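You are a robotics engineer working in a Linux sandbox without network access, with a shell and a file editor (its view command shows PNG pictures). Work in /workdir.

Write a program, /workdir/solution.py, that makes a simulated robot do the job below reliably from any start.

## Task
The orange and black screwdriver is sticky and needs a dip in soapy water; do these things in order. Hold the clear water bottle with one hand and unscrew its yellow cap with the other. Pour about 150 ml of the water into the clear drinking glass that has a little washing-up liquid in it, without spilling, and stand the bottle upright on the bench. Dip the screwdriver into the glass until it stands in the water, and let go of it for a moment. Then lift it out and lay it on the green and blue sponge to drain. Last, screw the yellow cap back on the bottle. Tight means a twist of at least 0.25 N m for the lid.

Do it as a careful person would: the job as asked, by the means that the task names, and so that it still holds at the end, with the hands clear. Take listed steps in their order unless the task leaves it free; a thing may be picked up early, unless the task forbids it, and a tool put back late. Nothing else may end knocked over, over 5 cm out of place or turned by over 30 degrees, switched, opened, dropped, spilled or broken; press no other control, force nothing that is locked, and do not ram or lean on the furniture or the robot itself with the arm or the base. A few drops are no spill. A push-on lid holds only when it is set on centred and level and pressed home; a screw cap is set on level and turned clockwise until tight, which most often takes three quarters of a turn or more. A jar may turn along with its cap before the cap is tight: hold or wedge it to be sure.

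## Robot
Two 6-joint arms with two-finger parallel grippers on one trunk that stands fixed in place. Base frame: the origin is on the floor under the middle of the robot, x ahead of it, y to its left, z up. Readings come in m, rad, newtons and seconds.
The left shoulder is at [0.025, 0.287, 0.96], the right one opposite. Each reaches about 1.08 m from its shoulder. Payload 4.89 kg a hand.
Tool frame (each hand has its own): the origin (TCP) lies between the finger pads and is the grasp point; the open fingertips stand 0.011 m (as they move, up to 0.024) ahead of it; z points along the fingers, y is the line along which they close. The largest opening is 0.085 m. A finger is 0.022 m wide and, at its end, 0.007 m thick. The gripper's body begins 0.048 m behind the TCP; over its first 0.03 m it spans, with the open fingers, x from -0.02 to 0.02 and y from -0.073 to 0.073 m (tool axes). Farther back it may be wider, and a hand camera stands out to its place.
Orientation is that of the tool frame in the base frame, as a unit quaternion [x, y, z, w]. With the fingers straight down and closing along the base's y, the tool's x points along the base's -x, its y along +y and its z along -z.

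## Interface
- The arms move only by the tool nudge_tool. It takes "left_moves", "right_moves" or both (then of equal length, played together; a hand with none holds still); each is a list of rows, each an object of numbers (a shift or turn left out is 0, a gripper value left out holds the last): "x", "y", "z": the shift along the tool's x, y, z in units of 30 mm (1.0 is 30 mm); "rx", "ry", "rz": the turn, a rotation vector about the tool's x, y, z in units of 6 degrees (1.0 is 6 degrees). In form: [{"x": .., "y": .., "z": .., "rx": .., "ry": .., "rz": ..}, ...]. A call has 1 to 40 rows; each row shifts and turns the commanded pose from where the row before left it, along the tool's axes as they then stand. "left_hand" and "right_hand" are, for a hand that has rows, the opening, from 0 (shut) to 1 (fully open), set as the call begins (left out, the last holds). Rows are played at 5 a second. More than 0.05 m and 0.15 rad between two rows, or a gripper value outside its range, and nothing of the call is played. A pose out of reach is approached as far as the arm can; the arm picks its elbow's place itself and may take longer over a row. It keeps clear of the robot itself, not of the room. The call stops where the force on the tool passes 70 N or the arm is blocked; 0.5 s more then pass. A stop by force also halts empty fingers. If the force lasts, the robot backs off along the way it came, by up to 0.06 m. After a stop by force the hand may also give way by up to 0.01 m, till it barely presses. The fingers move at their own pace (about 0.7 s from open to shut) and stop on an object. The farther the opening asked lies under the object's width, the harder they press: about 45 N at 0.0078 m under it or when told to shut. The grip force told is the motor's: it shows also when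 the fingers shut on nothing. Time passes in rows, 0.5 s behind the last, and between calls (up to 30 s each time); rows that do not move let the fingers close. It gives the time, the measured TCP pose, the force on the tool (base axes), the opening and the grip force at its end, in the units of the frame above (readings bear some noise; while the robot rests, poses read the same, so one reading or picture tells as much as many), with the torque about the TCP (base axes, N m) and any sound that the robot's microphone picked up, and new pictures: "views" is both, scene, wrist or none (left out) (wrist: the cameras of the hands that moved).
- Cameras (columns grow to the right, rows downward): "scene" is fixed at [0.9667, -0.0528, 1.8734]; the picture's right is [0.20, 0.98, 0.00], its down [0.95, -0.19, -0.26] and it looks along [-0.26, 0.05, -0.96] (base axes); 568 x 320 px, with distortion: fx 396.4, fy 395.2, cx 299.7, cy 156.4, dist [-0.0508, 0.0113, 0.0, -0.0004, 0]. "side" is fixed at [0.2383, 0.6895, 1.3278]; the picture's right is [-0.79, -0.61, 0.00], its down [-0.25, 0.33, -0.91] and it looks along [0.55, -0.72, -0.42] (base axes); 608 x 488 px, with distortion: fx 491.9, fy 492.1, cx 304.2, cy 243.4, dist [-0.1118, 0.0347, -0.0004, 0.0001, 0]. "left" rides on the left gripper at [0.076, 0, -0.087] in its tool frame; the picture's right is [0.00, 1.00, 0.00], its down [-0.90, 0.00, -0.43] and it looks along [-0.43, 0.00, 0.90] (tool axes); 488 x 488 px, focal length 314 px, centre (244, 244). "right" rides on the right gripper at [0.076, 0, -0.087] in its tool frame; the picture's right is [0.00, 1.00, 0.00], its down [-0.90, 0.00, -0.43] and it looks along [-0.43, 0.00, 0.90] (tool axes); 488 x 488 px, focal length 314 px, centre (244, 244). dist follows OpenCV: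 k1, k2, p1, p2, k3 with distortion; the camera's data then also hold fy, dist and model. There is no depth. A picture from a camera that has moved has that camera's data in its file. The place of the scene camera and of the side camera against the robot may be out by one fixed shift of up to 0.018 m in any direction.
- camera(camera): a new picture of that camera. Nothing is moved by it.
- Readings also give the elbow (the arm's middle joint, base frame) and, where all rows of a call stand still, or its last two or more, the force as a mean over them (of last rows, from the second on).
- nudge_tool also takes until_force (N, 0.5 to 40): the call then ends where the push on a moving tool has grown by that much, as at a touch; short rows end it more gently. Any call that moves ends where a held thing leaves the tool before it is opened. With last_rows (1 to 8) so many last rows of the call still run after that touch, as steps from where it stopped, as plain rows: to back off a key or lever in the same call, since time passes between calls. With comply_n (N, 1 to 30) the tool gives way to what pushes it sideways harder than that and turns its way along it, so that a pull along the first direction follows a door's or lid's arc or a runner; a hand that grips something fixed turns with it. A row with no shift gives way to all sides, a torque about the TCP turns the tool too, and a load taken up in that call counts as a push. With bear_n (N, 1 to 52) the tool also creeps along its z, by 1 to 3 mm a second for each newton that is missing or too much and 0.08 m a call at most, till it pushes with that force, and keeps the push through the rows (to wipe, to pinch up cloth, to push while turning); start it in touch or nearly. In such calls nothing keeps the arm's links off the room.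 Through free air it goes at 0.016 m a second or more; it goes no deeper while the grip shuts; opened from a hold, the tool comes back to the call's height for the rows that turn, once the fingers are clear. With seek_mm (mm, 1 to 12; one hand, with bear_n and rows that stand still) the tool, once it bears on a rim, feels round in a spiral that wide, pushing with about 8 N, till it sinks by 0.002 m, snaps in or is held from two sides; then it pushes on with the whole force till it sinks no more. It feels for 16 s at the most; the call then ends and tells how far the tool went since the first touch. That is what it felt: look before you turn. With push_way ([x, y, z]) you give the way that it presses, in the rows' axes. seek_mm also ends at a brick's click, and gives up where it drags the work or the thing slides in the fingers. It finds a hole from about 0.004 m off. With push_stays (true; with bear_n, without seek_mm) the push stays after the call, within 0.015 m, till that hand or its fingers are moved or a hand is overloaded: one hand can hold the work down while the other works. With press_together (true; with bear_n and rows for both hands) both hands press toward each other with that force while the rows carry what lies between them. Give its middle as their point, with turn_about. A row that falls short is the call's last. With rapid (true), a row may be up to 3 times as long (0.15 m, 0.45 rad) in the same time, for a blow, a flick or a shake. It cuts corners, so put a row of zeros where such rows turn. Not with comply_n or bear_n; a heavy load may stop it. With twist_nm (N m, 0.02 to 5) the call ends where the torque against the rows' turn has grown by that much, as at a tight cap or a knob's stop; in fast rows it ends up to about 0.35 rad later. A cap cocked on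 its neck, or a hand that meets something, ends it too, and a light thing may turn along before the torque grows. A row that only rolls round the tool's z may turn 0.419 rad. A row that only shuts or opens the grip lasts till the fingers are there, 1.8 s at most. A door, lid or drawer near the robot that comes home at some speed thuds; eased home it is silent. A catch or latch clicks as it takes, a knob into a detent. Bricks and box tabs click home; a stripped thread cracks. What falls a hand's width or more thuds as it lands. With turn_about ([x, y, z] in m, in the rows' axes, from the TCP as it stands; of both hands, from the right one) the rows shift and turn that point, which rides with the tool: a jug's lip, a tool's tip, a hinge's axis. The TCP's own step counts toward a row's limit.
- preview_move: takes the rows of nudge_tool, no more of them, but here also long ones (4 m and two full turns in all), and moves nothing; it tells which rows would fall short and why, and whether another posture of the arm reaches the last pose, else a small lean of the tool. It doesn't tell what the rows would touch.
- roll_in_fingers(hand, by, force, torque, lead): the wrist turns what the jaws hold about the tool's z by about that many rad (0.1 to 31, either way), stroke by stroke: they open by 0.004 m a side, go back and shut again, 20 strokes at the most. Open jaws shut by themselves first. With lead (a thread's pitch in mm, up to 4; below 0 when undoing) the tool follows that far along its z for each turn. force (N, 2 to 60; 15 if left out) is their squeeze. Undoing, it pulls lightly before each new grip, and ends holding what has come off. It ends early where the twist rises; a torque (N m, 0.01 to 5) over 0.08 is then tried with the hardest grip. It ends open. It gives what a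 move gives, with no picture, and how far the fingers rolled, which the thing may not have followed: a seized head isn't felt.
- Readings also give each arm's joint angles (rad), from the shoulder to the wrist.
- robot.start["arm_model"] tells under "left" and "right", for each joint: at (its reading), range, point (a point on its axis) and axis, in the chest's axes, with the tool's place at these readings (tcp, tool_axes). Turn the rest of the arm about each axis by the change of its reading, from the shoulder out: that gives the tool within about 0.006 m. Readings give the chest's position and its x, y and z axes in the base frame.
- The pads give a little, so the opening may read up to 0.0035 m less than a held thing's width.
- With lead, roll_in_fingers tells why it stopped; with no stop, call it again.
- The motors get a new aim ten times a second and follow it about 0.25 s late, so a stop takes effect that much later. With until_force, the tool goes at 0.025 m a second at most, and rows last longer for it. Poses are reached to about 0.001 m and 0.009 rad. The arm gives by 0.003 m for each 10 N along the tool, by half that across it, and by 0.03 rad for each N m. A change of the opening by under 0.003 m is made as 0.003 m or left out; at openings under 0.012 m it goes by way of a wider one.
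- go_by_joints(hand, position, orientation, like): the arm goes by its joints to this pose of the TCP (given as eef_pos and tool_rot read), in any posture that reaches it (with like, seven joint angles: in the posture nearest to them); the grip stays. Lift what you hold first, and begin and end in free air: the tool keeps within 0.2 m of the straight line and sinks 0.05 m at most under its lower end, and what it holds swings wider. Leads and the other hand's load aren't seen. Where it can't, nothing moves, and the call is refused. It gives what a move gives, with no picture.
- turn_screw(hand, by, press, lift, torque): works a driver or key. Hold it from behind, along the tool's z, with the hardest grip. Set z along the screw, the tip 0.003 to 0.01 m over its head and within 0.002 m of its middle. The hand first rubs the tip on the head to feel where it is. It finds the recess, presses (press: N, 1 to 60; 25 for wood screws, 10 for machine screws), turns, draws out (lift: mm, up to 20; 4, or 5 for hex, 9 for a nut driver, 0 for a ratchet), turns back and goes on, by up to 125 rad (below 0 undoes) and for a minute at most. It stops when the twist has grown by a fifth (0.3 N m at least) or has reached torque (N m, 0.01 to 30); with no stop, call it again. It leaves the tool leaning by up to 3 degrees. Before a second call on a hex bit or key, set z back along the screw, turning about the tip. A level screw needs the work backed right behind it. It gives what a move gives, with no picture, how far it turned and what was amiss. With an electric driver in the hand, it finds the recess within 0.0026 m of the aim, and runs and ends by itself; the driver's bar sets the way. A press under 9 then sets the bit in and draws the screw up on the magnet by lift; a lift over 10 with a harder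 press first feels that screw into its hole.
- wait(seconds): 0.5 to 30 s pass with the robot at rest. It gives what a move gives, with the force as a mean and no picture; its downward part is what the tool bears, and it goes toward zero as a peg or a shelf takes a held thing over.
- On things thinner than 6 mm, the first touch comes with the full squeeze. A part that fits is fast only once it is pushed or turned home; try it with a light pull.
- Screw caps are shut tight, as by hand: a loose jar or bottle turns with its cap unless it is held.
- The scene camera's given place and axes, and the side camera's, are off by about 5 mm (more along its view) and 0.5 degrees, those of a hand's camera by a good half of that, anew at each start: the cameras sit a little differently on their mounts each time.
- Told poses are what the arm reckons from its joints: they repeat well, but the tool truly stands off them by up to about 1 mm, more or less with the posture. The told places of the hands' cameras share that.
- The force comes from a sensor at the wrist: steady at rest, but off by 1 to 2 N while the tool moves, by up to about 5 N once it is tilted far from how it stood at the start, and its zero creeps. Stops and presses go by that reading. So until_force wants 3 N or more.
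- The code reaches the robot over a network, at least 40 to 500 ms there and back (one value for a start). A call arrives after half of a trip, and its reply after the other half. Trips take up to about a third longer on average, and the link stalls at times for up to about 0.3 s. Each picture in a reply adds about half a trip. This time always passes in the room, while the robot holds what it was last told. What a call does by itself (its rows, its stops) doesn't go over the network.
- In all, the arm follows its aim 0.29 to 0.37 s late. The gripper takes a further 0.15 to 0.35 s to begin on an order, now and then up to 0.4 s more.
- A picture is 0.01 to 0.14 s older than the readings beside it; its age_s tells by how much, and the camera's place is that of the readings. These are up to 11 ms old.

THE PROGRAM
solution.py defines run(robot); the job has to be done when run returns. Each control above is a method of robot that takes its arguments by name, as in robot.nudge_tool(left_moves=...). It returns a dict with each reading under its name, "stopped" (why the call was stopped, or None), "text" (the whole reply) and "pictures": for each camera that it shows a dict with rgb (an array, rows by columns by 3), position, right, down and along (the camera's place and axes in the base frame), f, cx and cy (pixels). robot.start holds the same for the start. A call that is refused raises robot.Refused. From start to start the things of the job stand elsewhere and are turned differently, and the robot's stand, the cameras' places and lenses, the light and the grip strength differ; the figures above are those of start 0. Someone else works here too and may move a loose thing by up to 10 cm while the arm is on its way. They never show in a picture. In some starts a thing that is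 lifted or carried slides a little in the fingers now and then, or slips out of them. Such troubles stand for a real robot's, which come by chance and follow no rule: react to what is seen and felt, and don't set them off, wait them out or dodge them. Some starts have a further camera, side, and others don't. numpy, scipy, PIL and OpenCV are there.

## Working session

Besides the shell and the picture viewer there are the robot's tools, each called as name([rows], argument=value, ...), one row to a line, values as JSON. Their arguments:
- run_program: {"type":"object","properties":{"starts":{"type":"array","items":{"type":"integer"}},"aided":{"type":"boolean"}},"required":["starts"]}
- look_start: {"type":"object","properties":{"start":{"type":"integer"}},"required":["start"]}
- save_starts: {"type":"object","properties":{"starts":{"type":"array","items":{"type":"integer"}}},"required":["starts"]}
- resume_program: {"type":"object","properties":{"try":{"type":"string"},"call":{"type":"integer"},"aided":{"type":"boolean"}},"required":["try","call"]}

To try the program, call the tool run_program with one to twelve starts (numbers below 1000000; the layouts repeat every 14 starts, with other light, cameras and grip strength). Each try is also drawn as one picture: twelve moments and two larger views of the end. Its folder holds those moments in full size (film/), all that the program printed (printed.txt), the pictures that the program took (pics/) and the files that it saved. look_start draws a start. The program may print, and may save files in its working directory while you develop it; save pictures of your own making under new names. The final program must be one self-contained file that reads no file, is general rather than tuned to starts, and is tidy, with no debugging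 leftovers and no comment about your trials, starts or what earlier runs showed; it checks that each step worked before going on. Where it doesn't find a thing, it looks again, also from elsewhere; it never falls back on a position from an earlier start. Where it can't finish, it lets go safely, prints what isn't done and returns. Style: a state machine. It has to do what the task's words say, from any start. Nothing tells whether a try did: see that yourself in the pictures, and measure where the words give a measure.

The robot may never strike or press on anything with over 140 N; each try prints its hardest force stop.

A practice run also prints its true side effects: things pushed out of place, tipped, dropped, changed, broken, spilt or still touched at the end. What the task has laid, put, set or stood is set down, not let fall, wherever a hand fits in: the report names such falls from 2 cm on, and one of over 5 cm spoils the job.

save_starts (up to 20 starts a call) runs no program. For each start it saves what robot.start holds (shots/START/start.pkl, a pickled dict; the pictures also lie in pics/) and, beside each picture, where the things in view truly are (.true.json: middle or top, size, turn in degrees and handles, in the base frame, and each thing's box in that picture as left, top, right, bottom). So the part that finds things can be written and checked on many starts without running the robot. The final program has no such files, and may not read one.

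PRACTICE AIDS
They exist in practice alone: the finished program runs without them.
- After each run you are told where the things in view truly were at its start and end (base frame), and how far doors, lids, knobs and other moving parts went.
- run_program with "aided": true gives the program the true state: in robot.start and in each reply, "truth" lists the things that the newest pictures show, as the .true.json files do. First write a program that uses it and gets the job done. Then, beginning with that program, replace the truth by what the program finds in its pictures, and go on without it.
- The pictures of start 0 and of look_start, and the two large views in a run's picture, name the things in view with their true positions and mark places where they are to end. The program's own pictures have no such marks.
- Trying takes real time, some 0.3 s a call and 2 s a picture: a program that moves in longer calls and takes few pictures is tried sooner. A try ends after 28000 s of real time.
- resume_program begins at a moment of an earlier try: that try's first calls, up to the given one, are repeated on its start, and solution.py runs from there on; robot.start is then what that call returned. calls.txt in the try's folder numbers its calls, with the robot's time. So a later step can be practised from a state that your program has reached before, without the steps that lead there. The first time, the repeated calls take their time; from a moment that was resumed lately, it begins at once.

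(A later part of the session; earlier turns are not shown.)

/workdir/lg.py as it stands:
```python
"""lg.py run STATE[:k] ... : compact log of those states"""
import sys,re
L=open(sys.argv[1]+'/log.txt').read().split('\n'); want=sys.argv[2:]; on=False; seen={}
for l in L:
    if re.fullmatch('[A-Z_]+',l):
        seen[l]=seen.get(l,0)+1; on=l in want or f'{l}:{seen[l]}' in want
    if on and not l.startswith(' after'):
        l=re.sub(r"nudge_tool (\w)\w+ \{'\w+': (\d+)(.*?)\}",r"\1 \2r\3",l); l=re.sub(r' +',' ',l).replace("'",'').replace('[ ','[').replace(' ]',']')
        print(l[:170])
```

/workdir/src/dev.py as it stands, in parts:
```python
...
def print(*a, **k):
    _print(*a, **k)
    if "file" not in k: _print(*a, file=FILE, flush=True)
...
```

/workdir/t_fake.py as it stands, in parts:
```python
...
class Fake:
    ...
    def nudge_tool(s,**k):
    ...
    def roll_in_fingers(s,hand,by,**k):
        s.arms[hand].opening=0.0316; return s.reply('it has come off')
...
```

View /workdir/v/a.png

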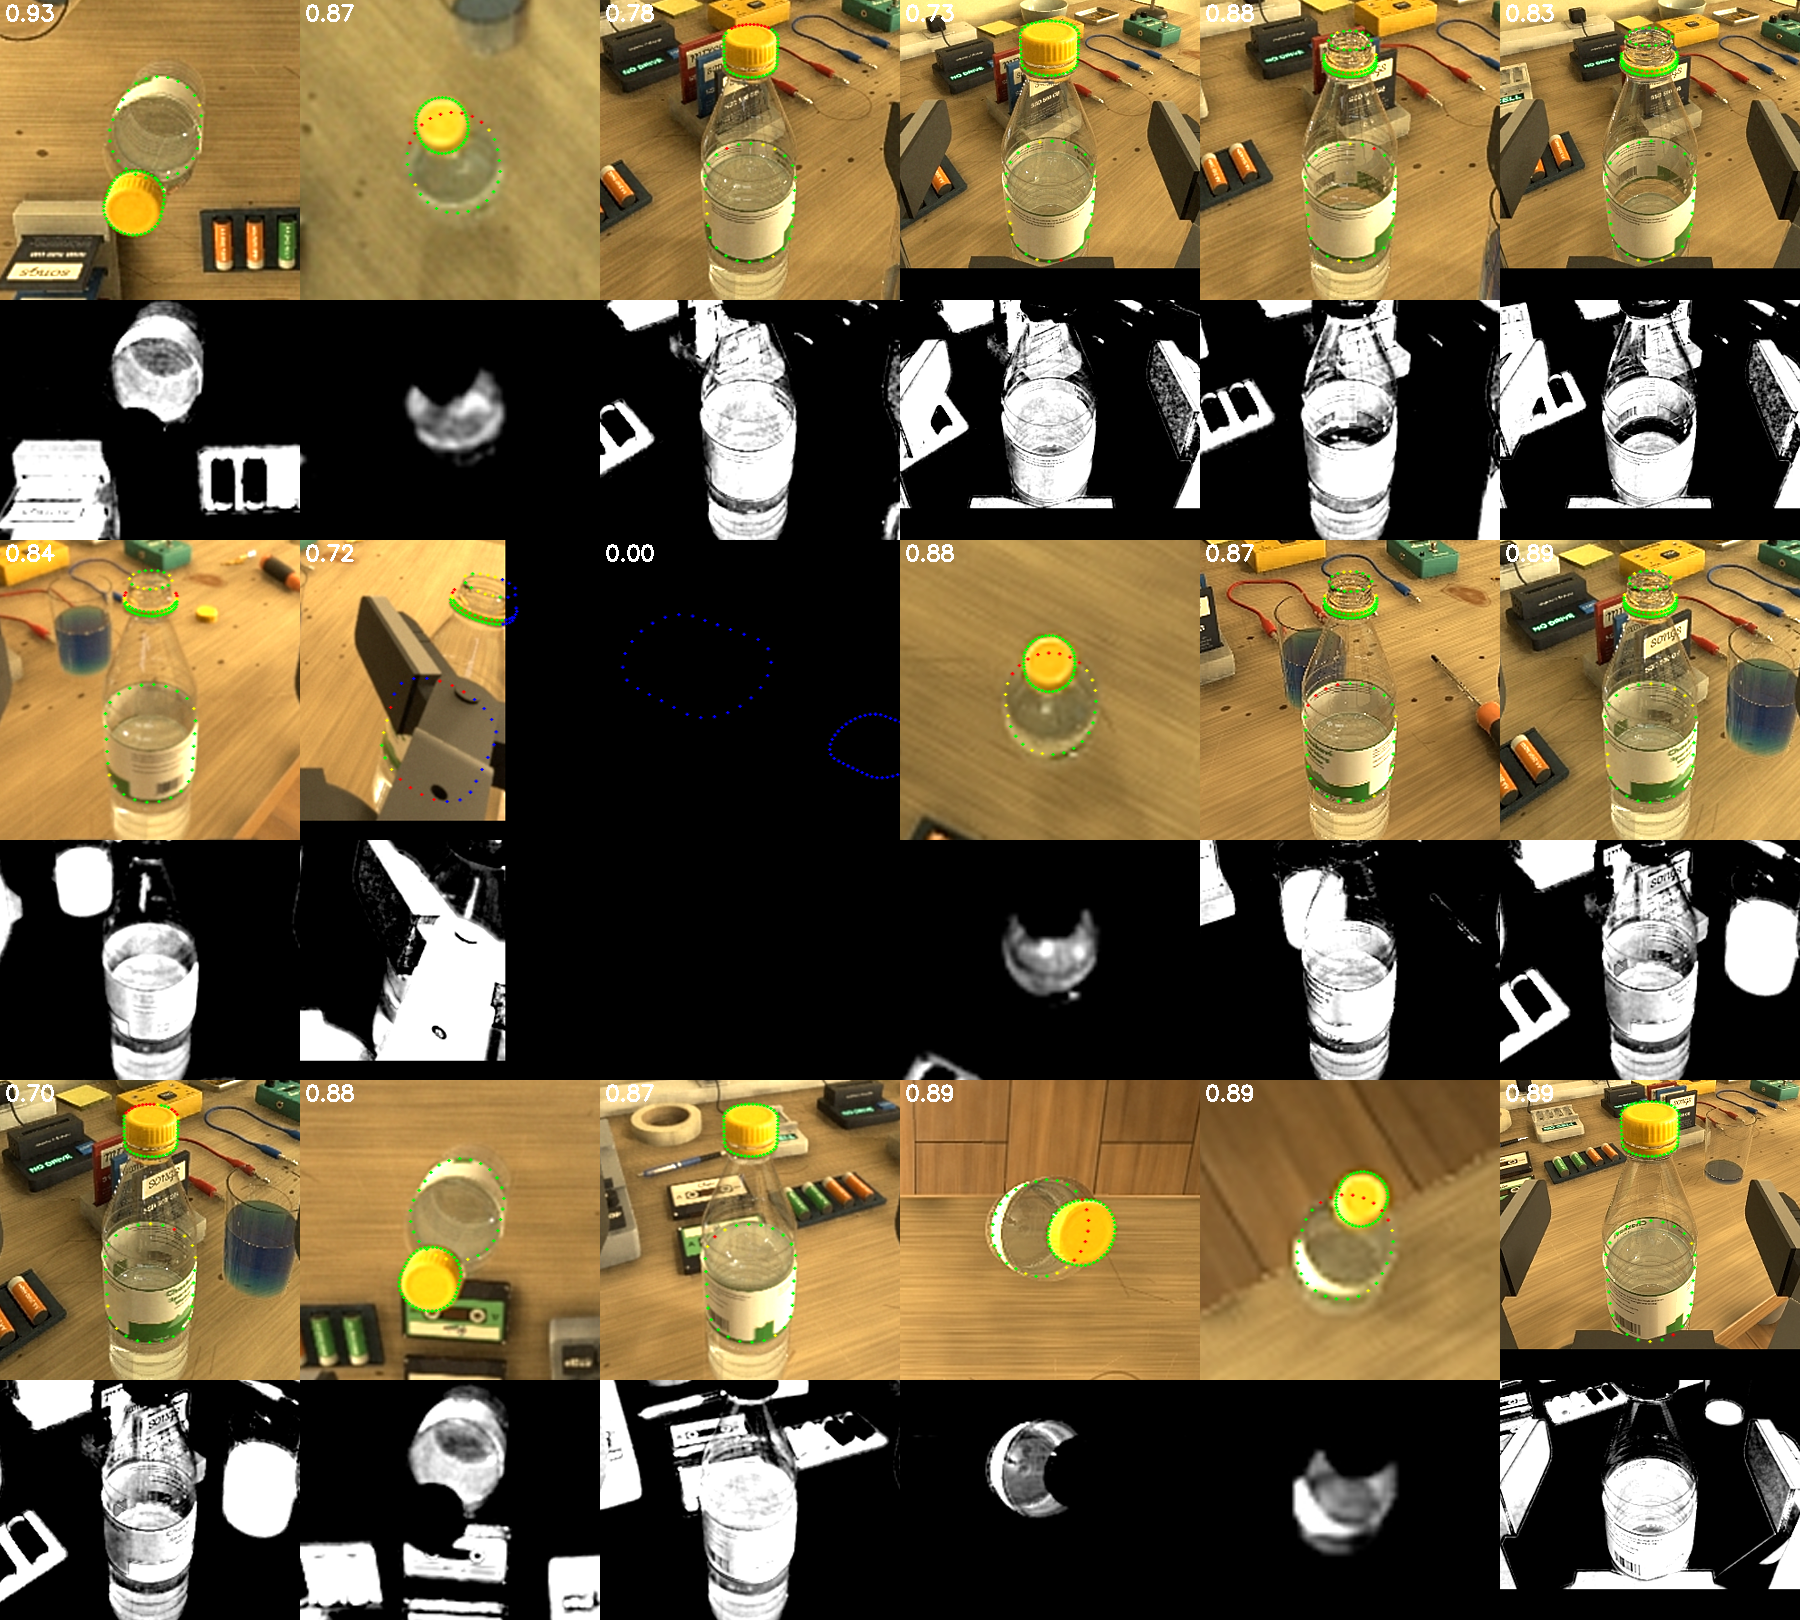

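```bash
cd /workdir && python3 lg.py runs/012_start101 SCREW_ON | head -12; cat > x_cap.py <<'E'
import numpy as np
def run(robot):
    def show(tag,r): print(tag,np.round(r['right_eef_pos'],4),'F',r['right_wrist_force'],'w',r['right_grip_width'],r['stopped'] or '',r.get('fingers rolled',''),r.get('strokes',''))
    def lid():
        t={x['name']:x for x in robot.camera(camera='right')['truth']}; print('   lid',t.get('lid'),'bottle',t['water bottle']['centre'])
    robot.nudge_tool(right_moves=[{'x':DX/30,'y':DY/30,'ry':TILT/6}]); lid()
    r=robot.nudge_tool(right_moves=[{'z':2/30}]*23,until_force=4); show('touch',r); lid()
    if FREE:
        r=robot.nudge_tool(right_moves=[{'x':0}],right_hand=0.55); lid()
    r=robot.roll_in_fingers(hand='right',by=14,force=40,torque=0.45,lead=3); show('roll',r); lid()
E
(cat x_cap.py; echo "DX,DY,TILT,FREE=3,0,0,0") > solution.py
```

```text
SCREW_ON
 #210 t=463.7 r 14r [0.6718 -0.3199 1.0373] F [-0.4 0.3 1.7] w 0.0311 
 view 55 right
 locate q [0.88]
 spot bottle [0.6734 -0.3216 0.75] moved [1.3 -1.7 -0.] err [0.4 -1.6 -0.5] tilt 0
 #212 t=469.6 r 25r [0.6733 -0.3214 1.0376] F [-0.2 0.6 1.6] w 0.0311 
 view 56 right
 locate q [0.81]
 spot bottle [0.6717 -0.3203 0.75] moved [-1.7 1.3 0.] err [-0.3 0.7 -0.5] tilt 0
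 view 57 right
 inspect cap True moved [0. 0. 0.] deg 0.0 before err [-1.1 0.9 0.2] tilt 0 after err [-1.1 0.9 0.2] tilt 0
 #215 t=472.1 r 8r, until_force: 5.0 [0.6729 -0.3214 1.0027] F [0. 0.3 1.6] w 0.0311 
```

resume_program(try="runs/012_start101", call=215, aided=true)

```text
start 101: the program ran to its end; ended at 520 s after 6 calls; force stops 0; side effects: water is still touched; picture: runs/014_start101/film.png
truly, at the start (base frame, m): water bottle middle [0.673, 0.114, 0.856], turned 173.0 degrees; drinking glass middle [0.795, 0.015, 0.805], turned 122.0 degrees; repair bench top top [0.96, -0.07, 0.75], turned 0.0 degrees; cross screwdriver middle [0.67, -0.482, 0.765], turned 61.0 degrees; sponge middle [0.778, 0.366, 0.766]; lid middle [0.673, 0.114, 0.96], turned 173.0 degrees; solid state drive middle [0.896, -0.1, 0.804], turned -90.0 degrees; solid state drive middle [0.931, -0.1, 0.804], turned -90.0 degrees
truly, at the end (base frame, m): water bottle middle [0.673, -0.321, 0.857], turned 166.0 degrees; drinking glass middle [0.795, 0.015, 0.805], turned 122.0 degrees; repair bench top top [0.96, -0.07, 0.75], turned 0.0 degrees; cross screwdriver middle [0.749, 0.385, 0.795], turned 150.0 degrees; sponge middle [0.778, 0.366, 0.766]; lid middle [0.674, -0.321, 0.96], turned 57.0 degrees; blue sending plug middle [0.936, -0.345, 0.757], turned -90.0 degrees; red return plug middle [0.936, -0.28, 0.757], turned -90.0 degrees; blue return plug middle [0.936, -0.42, 0.757], turned -90.0 degrees; red sending plug middle [0.936, -0.205, 0.757], turned -90.0 degrees; solid state drive middle [0.896, -0.1, 0.804], turned -90.0 degrees; pedal power switch middle [0.958, -0.477, 0.791], slid to 0.0 (shut 0.0, open 0.012); solid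 state drive middle [0.931, -0.1, 0.804], turned -90.0 degrees; drive rack middle [0.93, -0.1, 0.764], turned -90.0 degrees; pedal footswitch middle [0.965, -0.506, 0.799], slid to -0.0 (shut 0.0, open 0.003); jack adapter middle [0.881, -0.589, 0.754], turned -30.0 degrees
truly, parts that move: tape rewind key slides from 0 (shut) to 4 (open) mm: -0 at the start, -0 to -0 on the way, -0 at the end; tape play key slides from 0 (shut) to 4 (open) mm: -0 at the start, -0 to -0 on the way, -0 at the end; tape stop key slides from 0 (shut) to 4 (open) mm: -0 at the start, -0 to -0 on the way, -0 at the end; tape volume knob turns from 0 (shut) to 270 (open) degrees: 0 at the start, 0 to 0 on the way, 0 at the end; echo mix knob turns from 0 (shut) to 270 (open) degrees: 0 at the start, 0 to 0 on the way, 0 at the end; echo time knob turns from 0 (shut) to 270 (open) degrees: 0 at the start, 0 to 0 on the way, 0 at the end; tape record key slides from 0 (shut) to 4 (open) mm: -0 at the start, -0 to -0 on the way, -0 at the end; dock copy key slides from 0 (shut) to 3 (open) mm: -0 at the start, -0 to -0 on the way, -0 at the end
   lid {'name': 'lid', 'centre': [0.673, -0.322, 0.985], 'size': [0.032, 0.032, 0.013], 'yaw': -98.0, 'tilt': 1, 'foot_top_z': [0.978, 0.992]} bottle [0.673, -0.32, 0.857]
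touch [ 0.6746 -0.3222  0.9862] F [-0.2, 1.0, 1.8] w 0.0311 stopped in row 10 (right hand): the force on the tool changed by as much as was asked; the commanded pose now lies on the row's line, as far along as the tool got  
   lid {'name': 'lid', 'centre': [0.674, -0.321, 0.969], 'size': [0.032, 0.032, 0.013], 'yaw': -98.0, 'tilt': 1, 'foot_top_z': [0.963, 0.976]} bottle [0.673, -0.32, 0.857]
roll [ 0.6736 -0.3214  0.9809] F [-1.0, 0.7, 1.2] w 0.0464 the twist at the wrist rose to the torque asked for 9.495 5
   lid {'name': 'lid', 'centre': [0.674, -0.321, 0.96], 'size': [0.032, 0.032, 0.013], 'yaw': 57.0, 'tilt': 0, 'foot_top_z': [0.954, 0.967]} bottle [0.673, -0.321, 0.857]
```

```bash
cd /workdir && sed -i 's/^    if FREE:/    if SEEK:\n        r=robot.nudge_tool(right_moves=[{"x":0}]*3,bear_n=8,seek_mm=SEEK); show("seek",r); print(r["text"][:600]); lid()\n    if FREE:/' x_cap.py && (cat x_cap.py; echo "DX,DY,TILT,FREE,SEEK=-7,0,0,0,0") > solution.py
```

```text
(no output)
```

resume_program(try="runs/012_start101", call=215, aided=true)

```text
start 101: the program ran to its end; ended at 500 s after 6 calls; force stops 0; side effects: water is still touched; picture: runs/015_start101/film.png
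truly, at the start (base frame, m): water bottle middle [0.673, 0.114, 0.856], turned 173.0 degrees; drinking glass middle [0.795, 0.015, 0.805], turned 122.0 degrees; repair bench top top [0.96, -0.07, 0.75], turned 0.0 degrees; cross screwdriver middle [0.67, -0.482, 0.765], turned 61.0 degrees; sponge middle [0.778, 0.366, 0.766]; lid middle [0.673, 0.114, 0.96], turned 173.0 degrees; solid state drive middle [0.896, -0.1, 0.804], turned -90.0 degrees; solid state drive middle [0.931, -0.1, 0.804], turned -90.0 degrees
truly, at the end (base frame, m): water bottle middle [0.673, -0.32, 0.857], turned 171.0 degrees; drinking glass middle [0.795, 0.015, 0.805], turned 122.0 degrees; repair bench top top [0.96, -0.07, 0.75], turned 0.0 degrees; cross screwdriver middle [0.749, 0.385, 0.795], turned 150.0 degrees; sponge middle [0.778, 0.366, 0.766]; lid middle [0.629, -0.255, 0.756], turned 66.0 degrees; blue sending plug middle [0.936, -0.345, 0.757], turned -90.0 degrees; red return plug middle [0.936, -0.28, 0.757], turned -90.0 degrees; blue return plug middle [0.936, -0.42, 0.757], turned -90.0 degrees; red sending plug middle [0.936, -0.205, 0.757], turned -90.0 degrees; solid state drive middle [0.896, -0.1, 0.804], turned -90.0 degrees; pedal power switch middle [0.958, -0.477, 0.791], slid to 0.0 (shut 0.0, open 0.012); solid state drive middle [0.931, -0.1, 0.804], turned -90.0 degrees; drive rack middle [0.93, -0.1, 0.764], turned -90.0 degrees; pedal footswitch middle [0.965, -0.506, 0.799], slid to -0.0 (shut 0.0, open 0.003); jack adapter middle [0.881, -0.589, 0.754], turned -30.0 degrees
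truly, parts that move: pedal power switch slides from 0 (shut) to 12 (open) mm: 0 at the start, 0 to 0 on the way, 0 at the end; pedal footswitch slides from 0 (shut) to 3 (open) mm: -0 at the start, -0 to -0 on the way, -0 at the end
   lid {'name': 'lid', 'centre': [0.667, -0.315, 0.985], 'size': [0.032, 0.032, 0.013], 'yaw': -98.0, 'tilt': 1, 'foot_top_z': [0.979, 0.992]} bottle [0.673, -0.32, 0.857]
touch [ 0.6671 -0.3151  0.9865] F [-0.2, 1.6, 2.1] w 0.0311 stopped in row 10 (right hand): the force on the tool changed by as much as was asked; the commanded pose now lies on the row's line, as far along as the tool got  
   lid {'name': 'lid', 'centre': [0.666, -0.314, 0.97], 'size': [0.032, 0.032, 0.013], 'yaw': -98.0, 'tilt': 1, 'foot_top_z': [0.963, 0.976]} bottle [0.673, -0.32, 0.857]
roll [ 0.6684 -0.3163  0.9867] F [-0.3, 0.7, 2.0] w 0.0 the grip shut on nothing 5.061 2
   lid {'name': 'lid', 'centre': [0.629, -0.255, 0.756], 'size': [0.032, 0.032, 0.013], 'yaw': 66.0, 'tilt': 180, 'foot_top_z': [0.75, 0.763]} bottle [0.673, -0.32, 0.857]
```

```bash
cd /workdir && (cat x_cap.py; echo "DX,DY,TILT,FREE,SEEK=-5,2,0,0,7") > solution.py
```

```text
(no output)
```

resume_program(try="runs/012_start101", call=215, aided=true)

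```text
start 101: the program ran to its end; ended at 523 s after 8 calls; force stops 0; side effects: water is still touched; picture: runs/016_start101/film.png
truly, at the start (base frame, m): water bottle middle [0.673, 0.114, 0.856], turned 173.0 degrees; drinking glass middle [0.795, 0.015, 0.805], turned 122.0 degrees; repair bench top top [0.96, -0.07, 0.75], turned 0.0 degrees; cross screwdriver middle [0.67, -0.482, 0.765], turned 61.0 degrees; sponge middle [0.778, 0.366, 0.766]; lid middle [0.673, 0.114, 0.96], turned 173.0 degrees; solid state drive middle [0.896, -0.1, 0.804], turned -90.0 degrees; solid state drive middle [0.931, -0.1, 0.804], turned -90.0 degrees
truly, at the end (base frame, m): water bottle middle [0.673, -0.321, 0.857], turned 165.0 degrees; drinking glass middle [0.795, 0.015, 0.805], turned 122.0 degrees; repair bench top top [0.96, -0.07, 0.75], turned 0.0 degrees; cross screwdriver middle [0.749, 0.385, 0.795], turned 150.0 degrees; sponge middle [0.778, 0.366, 0.766]; lid middle [0.674, -0.321, 0.96], turned -45.0 degrees; blue sending plug middle [0.936, -0.345, 0.757], turned -90.0 degrees; red return plug middle [0.936, -0.28, 0.757], turned -90.0 degrees; blue return plug middle [0.936, -0.42, 0.757], turned -90.0 degrees; red sending plug middle [0.936, -0.205, 0.757], turned -90.0 degrees; solid state drive middle [0.896, -0.1, 0.804], turned -90.0 degrees; pedal power switch middle [0.958, -0.477, 0.791], slid to 0.0 (shut 0.0, open 0.012); solid state drive middle [0.931, -0.1, 0.804], turned -90.0 degrees; drive rack middle [0.93, -0.1, 0.764], turned -90.0 degrees; pedal footswitch middle [0.965, -0.506, 0.799], slid to -0.0 (shut 0.0, open 0.003); jack adapter middle [0.881, -0.589, 0.754], turned -30.0 degrees
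truly, parts that move: pedal power switch slides from 0 (shut) to 12 (open) mm: 0 at the start, 0 to 0 on the way, 0 at the end; pedal footswitch slides from 0 (shut) to 3 (open) mm: -0 at the start, -0 to -0 on the way, -0 at the end
   lid {'name': 'lid', 'centre': [0.667, -0.317, 0.986], 'size': [0.032, 0.032, 0.013], 'yaw': -98.0, 'tilt': 1, 'foot_top_z': [0.979, 0.993]} bottle [0.673, -0.32, 0.857]
touch [ 0.6672 -0.3181  0.9865] F [-0.4, 1.3, 2.0] w 0.0311 stopped in row 10 (right hand): the force on the tool changed by as much as was asked; the commanded pose now lies on the row's line, as far along as the tool got  
   lid {'name': 'lid', 'centre': [0.666, -0.317, 0.97], 'size': [0.032, 0.032, 0.013], 'yaw': -98.0, 'tilt': 1, 'foot_top_z': [0.963, 0.976]} bottle [0.673, -0.32, 0.857]
seek [ 0.6729 -0.3189  0.9866] F [0.8, 4.3, 8.9] w 0.0311   
t: 493.7
left_eef_pos: [0.6717, -0.3195, 0.8449]
left_tool_rot: [0.613, -0.358, 0.611, 0.352]
left_wrist_force: [1.4, -2.2, -2.2]
left_mean force: [0.94, -0.67, -2.49]
left_ft_torque: [0.06, -0.19, -0.12]
left_grip_width: 0.0592
left_finger_force: 44.5
left_joint angles: [0.637, 1.096, 0.0, 1.031, 0.55, -1.157, -0.009]
left_elbow: [0.3601, 0.1901, 1.1539]
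right_eef_pos: [0.6729, -0.3189, 0.9866]
right_tool_rot: [0.925, -0.381, -0.003, -0.003]
right_wrist_force: [0.8, 4.3, 8.9]
right_mean force: [-0.67, 0.72, 9.34]
right_ft_torque: [-0.28, 0.01, 0.03]
right_grip_width: 0.0311
right_finger_force
   lid {'name': 'lid', 'centre': [0.672, -0.318, 0.97], 'size': [0.032, 0.032, 0.013], 'yaw': -98.0, 'tilt': 1, 'foot_top_z': [0.963, 0.976]} bottle [0.673, -0.321, 0.857]
roll [ 0.6734 -0.3223  0.9773] F [-0.1, 0.9, 1.3] w 0.0472 the twist at the wrist rose to the torque asked for 5.079 4
   lid {'name': 'lid', 'centre': [0.674, -0.321, 0.96], 'size': [0.032, 0.032, 0.013], 'yaw': -45.0, 'tilt': 1, 'foot_top_z': [0.954, 0.967]} bottle [0.673, -0.321, 0.857]
```

```bash
cd /workdir && sed -i 's/print(r\["text"\]\[:600\])/print([l for l in r["text"].split("\\n") if not l.startswith(("left_","right_","chest"))])/' x_cap.py && (cat x_cap.py; echo "DX,DY,TILT,FREE,SEEK=-3,1,0,0,4") > solution.py
```

```text
(no output)
```

resume_program(try="runs/012_start101", call=215, aided=true)

```text
start 101: the program ran to its end; ended at 508 s after 8 calls; force stops 0; side effects: water is still touched; picture: runs/017_start101/film.png
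truly, at the start (base frame, m): water bottle middle [0.673, 0.114, 0.856], turned 173.0 degrees; drinking glass middle [0.795, 0.015, 0.805], turned 122.0 degrees; repair bench top top [0.96, -0.07, 0.75], turned 0.0 degrees; cross screwdriver middle [0.67, -0.482, 0.765], turned 61.0 degrees; sponge middle [0.778, 0.366, 0.766]; lid middle [0.673, 0.114, 0.96], turned 173.0 degrees; solid state drive middle [0.896, -0.1, 0.804], turned -90.0 degrees; solid state drive middle [0.931, -0.1, 0.804], turned -90.0 degrees
truly, at the end (base frame, m): water bottle middle [0.672, -0.319, 0.857], turned 165.0 degrees; drinking glass middle [0.795, 0.015, 0.805], turned 122.0 degrees; repair bench top top [0.96, -0.07, 0.75], turned 0.0 degrees; cross screwdriver middle [0.749, 0.385, 0.795], turned 150.0 degrees; sponge middle [0.778, 0.366, 0.766]; lid middle [0.673, -0.321, 0.96], turned -15.0 degrees; blue sending plug middle [0.936, -0.345, 0.757], turned -90.0 degrees; red return plug middle [0.936, -0.28, 0.757], turned -90.0 degrees; blue return plug middle [0.936, -0.42, 0.757], turned -90.0 degrees; red sending plug middle [0.936, -0.205, 0.757], turned -90.0 degrees; solid state drive middle [0.896, -0.1, 0.804], turned -90.0 degrees; pedal power switch middle [0.958, -0.477, 0.791], slid to 0.0 (shut 0.0, open 0.012); solid state drive middle [0.931, -0.1, 0.804], turned -90.0 degrees; drive rack middle [0.93, -0.1, 0.764], turned -90.0 degrees; pedal footswitch middle [0.965, -0.506, 0.799], slid to -0.0 (shut 0.0, open 0.003); jack adapter middle [0.881, -0.589, 0.754], turned -30.0 degrees
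truly, parts that move: pedal power switch slides from 0 (shut) to 12 (open) mm: 0 at the start, 0 to 0 on the way, 0 at the end; pedal footswitch slides from 0 (shut) to 3 (open) mm: -0 at the start, -0 to -0 on the way, -0 at the end
   lid {'name': 'lid', 'centre': [0.668, -0.318, 0.985], 'size': [0.032, 0.032, 0.013], 'yaw': -98.0, 'tilt': 1, 'foot_top_z': [0.979, 0.992]} bottle [0.673, -0.32, 0.857]
touch [ 0.669  -0.3189  0.9865] F [-0.8, 2.1, 2.2] w 0.0311 stopped in row 11 (right hand): the force on the tool changed by as much as was asked; the commanded pose now lies on the row's line, as far along as the tool got  
   lid {'name': 'lid', 'centre': [0.668, -0.318, 0.97], 'size': [0.032, 0.032, 0.013], 'yaw': -98.0, 'tilt': 1, 'foot_top_z': [0.963, 0.976]} bottle [0.673, -0.32, 0.857]
seek [ 0.6728 -0.3217  0.9799] F [0.1, 0.5, 2.3] w 0.0311 stopped in row 3 (right hand): it sank and bears again, or is held from two sides; the commanded pose is now the measured one  
['t: 489.8', "right joints allow a turn about the tool's z of: [5.411, -0.524]", 'the right tool went since the first touch: [0.0033, -0.0028, -0.0064]', 'stopped in row 3 (right hand): it sank and bears again, or is held from two sides; the commanded pose is now the measured one']
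   lid {'name': 'lid', 'centre': [0.672, -0.321, 0.963], 'size': [0.032, 0.032, 0.013], 'yaw': -98.0, 'tilt': 0, 'foot_top_z': [0.956, 0.97]} bottle [0.672, -0.32, 0.857]
roll [ 0.6723 -0.3216  0.9776] F [-0.8, 0.4, 1.9] w 0.0461 the twist at the wrist rose to the torque asked for 4.119 3
   lid {'name': 'lid', 'centre': [0.673, -0.321, 0.96], 'size': [0.032, 0.032, 0.013], 'yaw': -15.0, 'tilt': 1, 'foot_top_z': [0.953, 0.967]} bottle [0.672, -0.319, 0.857]
```

```bash
cd /workdir && (cat x_cap.py; echo "DX,DY,TILT,FREE,SEEK=0.5,0,0,0,4") > solution.py
```

```text
(no output)
```

resume_program(try="runs/012_start101", call=215, aided=true)

```text
start 101: the program ran to its end; ended at 498 s after 8 calls; force stops 0; side effects: water is still touched; picture: runs/018_start101/film.png
truly, at the start (base frame, m): water bottle middle [0.673, 0.114, 0.856], turned 173.0 degrees; drinking glass middle [0.795, 0.015, 0.805], turned 122.0 degrees; repair bench top top [0.96, -0.07, 0.75], turned 0.0 degrees; cross screwdriver middle [0.67, -0.482, 0.765], turned 61.0 degrees; sponge middle [0.778, 0.366, 0.766]; lid middle [0.673, 0.114, 0.96], turned 173.0 degrees; solid state drive middle [0.896, -0.1, 0.804], turned -90.0 degrees; solid state drive middle [0.931, -0.1, 0.804], turned -90.0 degrees
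truly, at the end (base frame, m): water bottle middle [0.673, -0.321, 0.857], turned 165.0 degrees; drinking glass middle [0.795, 0.015, 0.805], turned 122.0 degrees; repair bench top top [0.96, -0.07, 0.75], turned 0.0 degrees; cross screwdriver middle [0.749, 0.385, 0.795], turned 150.0 degrees; sponge middle [0.778, 0.366, 0.766]; lid middle [0.673, -0.321, 0.96], turned -14.0 degrees; blue sending plug middle [0.936, -0.345, 0.757], turned -90.0 degrees; red return plug middle [0.936, -0.28, 0.757], turned -90.0 degrees; blue return plug middle [0.936, -0.42, 0.757], turned -90.0 degrees; red sending plug middle [0.936, -0.205, 0.757], turned -90.0 degrees; solid state drive middle [0.896, -0.1, 0.804], turned -90.0 degrees; pedal power switch middle [0.958, -0.477, 0.791], slid to 0.0 (shut 0.0, open 0.012); solid state drive middle [0.931, -0.1, 0.804], turned -90.0 degrees; drive rack middle [0.93, -0.1, 0.764], turned -90.0 degrees; pedal footswitch middle [0.965, -0.506, 0.799], slid to -0.0 (shut 0.0, open 0.003); jack adapter middle [0.881, -0.589, 0.754], turned -30.0 degrees
truly, parts that move: pedal power switch slides from 0 (shut) to 12 (open) mm: 0 at the start, 0 to 0 on the way, 0 at the end; pedal footswitch slides from 0 (shut) to 3 (open) mm: -0 at the start, -0 to -0 on the way, -0 at the end
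   lid {'name': 'lid', 'centre': [0.671, -0.32, 0.985], 'size': [0.032, 0.032, 0.013], 'yaw': -98.0, 'tilt': 1, 'foot_top_z': [0.979, 0.992]} bottle [0.673, -0.32, 0.857]
touch [ 0.6726 -0.32    0.9865] F [-0.2, 1.4, 2.0] w 0.0311 stopped in row 10 (right hand): the force on the tool changed by as much as was asked; the commanded pose now lies on the row's line, as far along as the tool got  
   lid {'name': 'lid', 'centre': [0.672, -0.32, 0.97], 'size': [0.032, 0.032, 0.013], 'yaw': -98.0, 'tilt': 1, 'foot_top_z': [0.963, 0.976]} bottle [0.673, -0.32, 0.857]
seek [ 0.6734 -0.3208  0.9798] F [0.1, 1.8, 2.8] w 0.0311 stopped in row 3 (right hand): it sank and bears again, or is held from two sides; the commanded pose is now the measured one  
['t: 479.8', "right joints allow a turn about the tool's z of: [5.411, -0.524]", 'the right tool went since the first touch: [0.0005, -0.0008, -0.0065]', 'stopped in row 3 (right hand): it sank and bears again, or is held from two sides; the commanded pose is now the measured one']
   lid {'name': 'lid', 'centre': [0.673, -0.32, 0.963], 'size': [0.032, 0.032, 0.013], 'yaw': -98.0, 'tilt': 0, 'foot_top_z': [0.956, 0.97]} bottle [0.673, -0.32, 0.857]
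roll [ 0.6736 -0.3211  0.9771] F [-0.7, 0.4, 2.8] w 0.0461 the twist at the wrist rose to the torque asked for 4.119 3
   lid {'name': 'lid', 'centre': [0.673, -0.321, 0.96], 'size': [0.032, 0.032, 0.013], 'yaw': -14.0, 'tilt': 0, 'foot_top_z': [0.954, 0.967]} bottle [0.673, -0.321, 0.857]
```

```bash
cd /workdir && (cat x_cap.py; echo "DX,DY,TILT,FREE,SEEK=1.0,-0.5,0,0,5") | sed 's/^    if SEEK:/    for _ in range(2):/' > solution.py
```

```text
(no output)
```

resume_program(try="runs/012_start101", call=215, aided=true)

```text
start 101: the program ran to its end; ended at 529 s after 10 calls; force stops 0; side effects: water is still touched; picture: runs/019_start101/film.png
truly, at the start (base frame, m): water bottle middle [0.673, 0.114, 0.856], turned 173.0 degrees; drinking glass middle [0.795, 0.015, 0.805], turned 122.0 degrees; repair bench top top [0.96, -0.07, 0.75], turned 0.0 degrees; cross screwdriver middle [0.67, -0.482, 0.765], turned 61.0 degrees; sponge middle [0.778, 0.366, 0.766]; lid middle [0.673, 0.114, 0.96], turned 173.0 degrees; solid state drive middle [0.896, -0.1, 0.804], turned -90.0 degrees; solid state drive middle [0.931, -0.1, 0.804], turned -90.0 degrees
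truly, at the end (base frame, m): water bottle middle [0.673, -0.32, 0.857], turned 165.0 degrees; drinking glass middle [0.795, 0.015, 0.805], turned 122.0 degrees; repair bench top top [0.96, -0.07, 0.75], turned 0.0 degrees; cross screwdriver middle [0.749, 0.385, 0.795], turned 150.0 degrees; sponge middle [0.778, 0.366, 0.766]; lid middle [0.672, -0.318, 0.96], turned -15.0 degrees; blue sending plug middle [0.936, -0.345, 0.757], turned -90.0 degrees; red return plug middle [0.936, -0.28, 0.757], turned -90.0 degrees; blue return plug middle [0.936, -0.42, 0.757], turned -90.0 degrees; red sending plug middle [0.936, -0.205, 0.757], turned -90.0 degrees; solid state drive middle [0.896, -0.1, 0.804], turned -90.0 degrees; pedal power switch middle [0.958, -0.477, 0.791], slid to 0.0 (shut 0.0, open 0.012); solid state drive middle [0.931, -0.1, 0.804], turned -90.0 degrees; drive rack middle [0.93, -0.1, 0.764], turned -90.0 degrees; pedal footswitch middle [0.965, -0.506, 0.799], slid to -0.0 (shut 0.0, open 0.003); jack adapter middle [0.881, -0.589, 0.754], turned -30.0 degrees
truly, parts that move: pedal power switch slides from 0 (shut) to 12 (open) mm: 0 at the start, 0 to 0 on the way, 0 at the end; pedal footswitch slides from 0 (shut) to 3 (open) mm: -0 at the start, -0 to -0 on the way, -0 at the end
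   lid {'name': 'lid', 'centre': [0.672, -0.32, 0.985], 'size': [0.032, 0.032, 0.013], 'yaw': -98.0, 'tilt': 1, 'foot_top_z': [0.978, 0.992]} bottle [0.673, -0.32, 0.857]
touch [ 0.6732 -0.3203  0.9863] F [-1.3, 1.0, 1.6] w 0.0311 stopped in row 10 (right hand): the force on the tool changed by as much as was asked; the commanded pose now lies on the row's line, as far along as the tool got  
   lid {'name': 'lid', 'centre': [0.672, -0.32, 0.969], 'size': [0.032, 0.032, 0.013], 'yaw': -98.0, 'tilt': 1, 'foot_top_z': [0.963, 0.976]} bottle [0.673, -0.32, 0.857]
seek [ 0.6776 -0.3217  0.9803] F [-8.6, 4.5, 10.7] w 0.0311   
['t: 494.2', "right joints allow a turn about the tool's z of: [5.411, -0.524]", 'the right tool went since the first touch: [0.0044, -0.0015, 0.0003]']
   lid {'name': 'lid', 'centre': [0.677, -0.321, 0.963], 'size': [0.032, 0.032, 0.013], 'yaw': -98.0, 'tilt': 1, 'foot_top_z': [0.957, 0.97]} bottle [0.675, -0.321, 0.857]
seek [ 0.6682 -0.3201  0.9802] F [8.4, -1.4, 8.5] w 0.0311   
['t: 509.6', "right joints allow a turn about the tool's z of: [5.411, -0.524]", 'the right tool went since the first touch: [-0.0097, 0.0019, 0.0001]']
   lid {'name': 'lid', 'centre': [0.668, -0.32, 0.963], 'size': [0.032, 0.032, 0.013], 'yaw': -99.0, 'tilt': 1, 'foot_top_z': [0.957, 0.97]} bottle [0.67, -0.32, 0.857]
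roll [ 0.6711 -0.319   0.9787] F [-0.3, 0.2, 1.0] w 0.0472 the twist at the wrist rose to the torque asked for 4.119 3
   lid {'name': 'lid', 'centre': [0.672, -0.318, 0.96], 'size': [0.032, 0.032, 0.013], 'yaw': -15.0, 'tilt': 1, 'foot_top_z': [0.953, 0.967]} bottle [0.673, -0.32, 0.857]
```

```bash
cd /workdir && wc -l src/* && cat build.py ed.py
```

```text
  370 src/1_core.py
  432 src/2_sight.py
  228 src/3_bench.py
  679 src/4_job.py
  101 src/dev.py
 1810 total
"""build.py [final | dev [stop=STATE] [resume=runs/.../stateN.pkl]]"""
import glob,sys,zlib,base64
src=''.join(open(f).read() for f in sorted(glob.glob('/workdir/src/[0-9]_*.py')))
open('/workdir/sol.py','w').write(src)
mode=sys.argv[1] if len(sys.argv)>1 else None
if mode=='final': open('/workdir/solution.py','w').write(src)
elif mode:
    dev=open(f'/workdir/src/{mode}.py').read()
    for a in sys.argv[2:]:
        k,v=a.split('=')
        if k=='stop': dev+=f'STOP_AT = {v!r}\n'
        if k=='resume': dev+=f'import zlib,base64\nRESUME = zlib.decompress(base64.b64decode({base64.b64encode(zlib.compress(open(v,"rb").read()))!r}))\n'
    open('/workdir/solution.py','w').write(src+'\n\n'+dev)
def sub(f,*pairs):
    s=open(f).read()
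    for a,b in pairs:
        assert s.count(a)==1,(f,a,s.count(a))
        s=s.replace(a,b)
    open(f,'w').write(s)
def block(f,start,end,new):
    s=open(f).read(); assert s.count(start)==1,(f,start,s.count(start)); i=s.index(start); j=s.index(end,i+1) if end else len(s)
    open(f,'w').write(s[:i]+new+s[j:])
C,S,B,J=('/workdir/src/'+n+'.py' for n in('1_core','2_sight','3_bench','4_job'))
```

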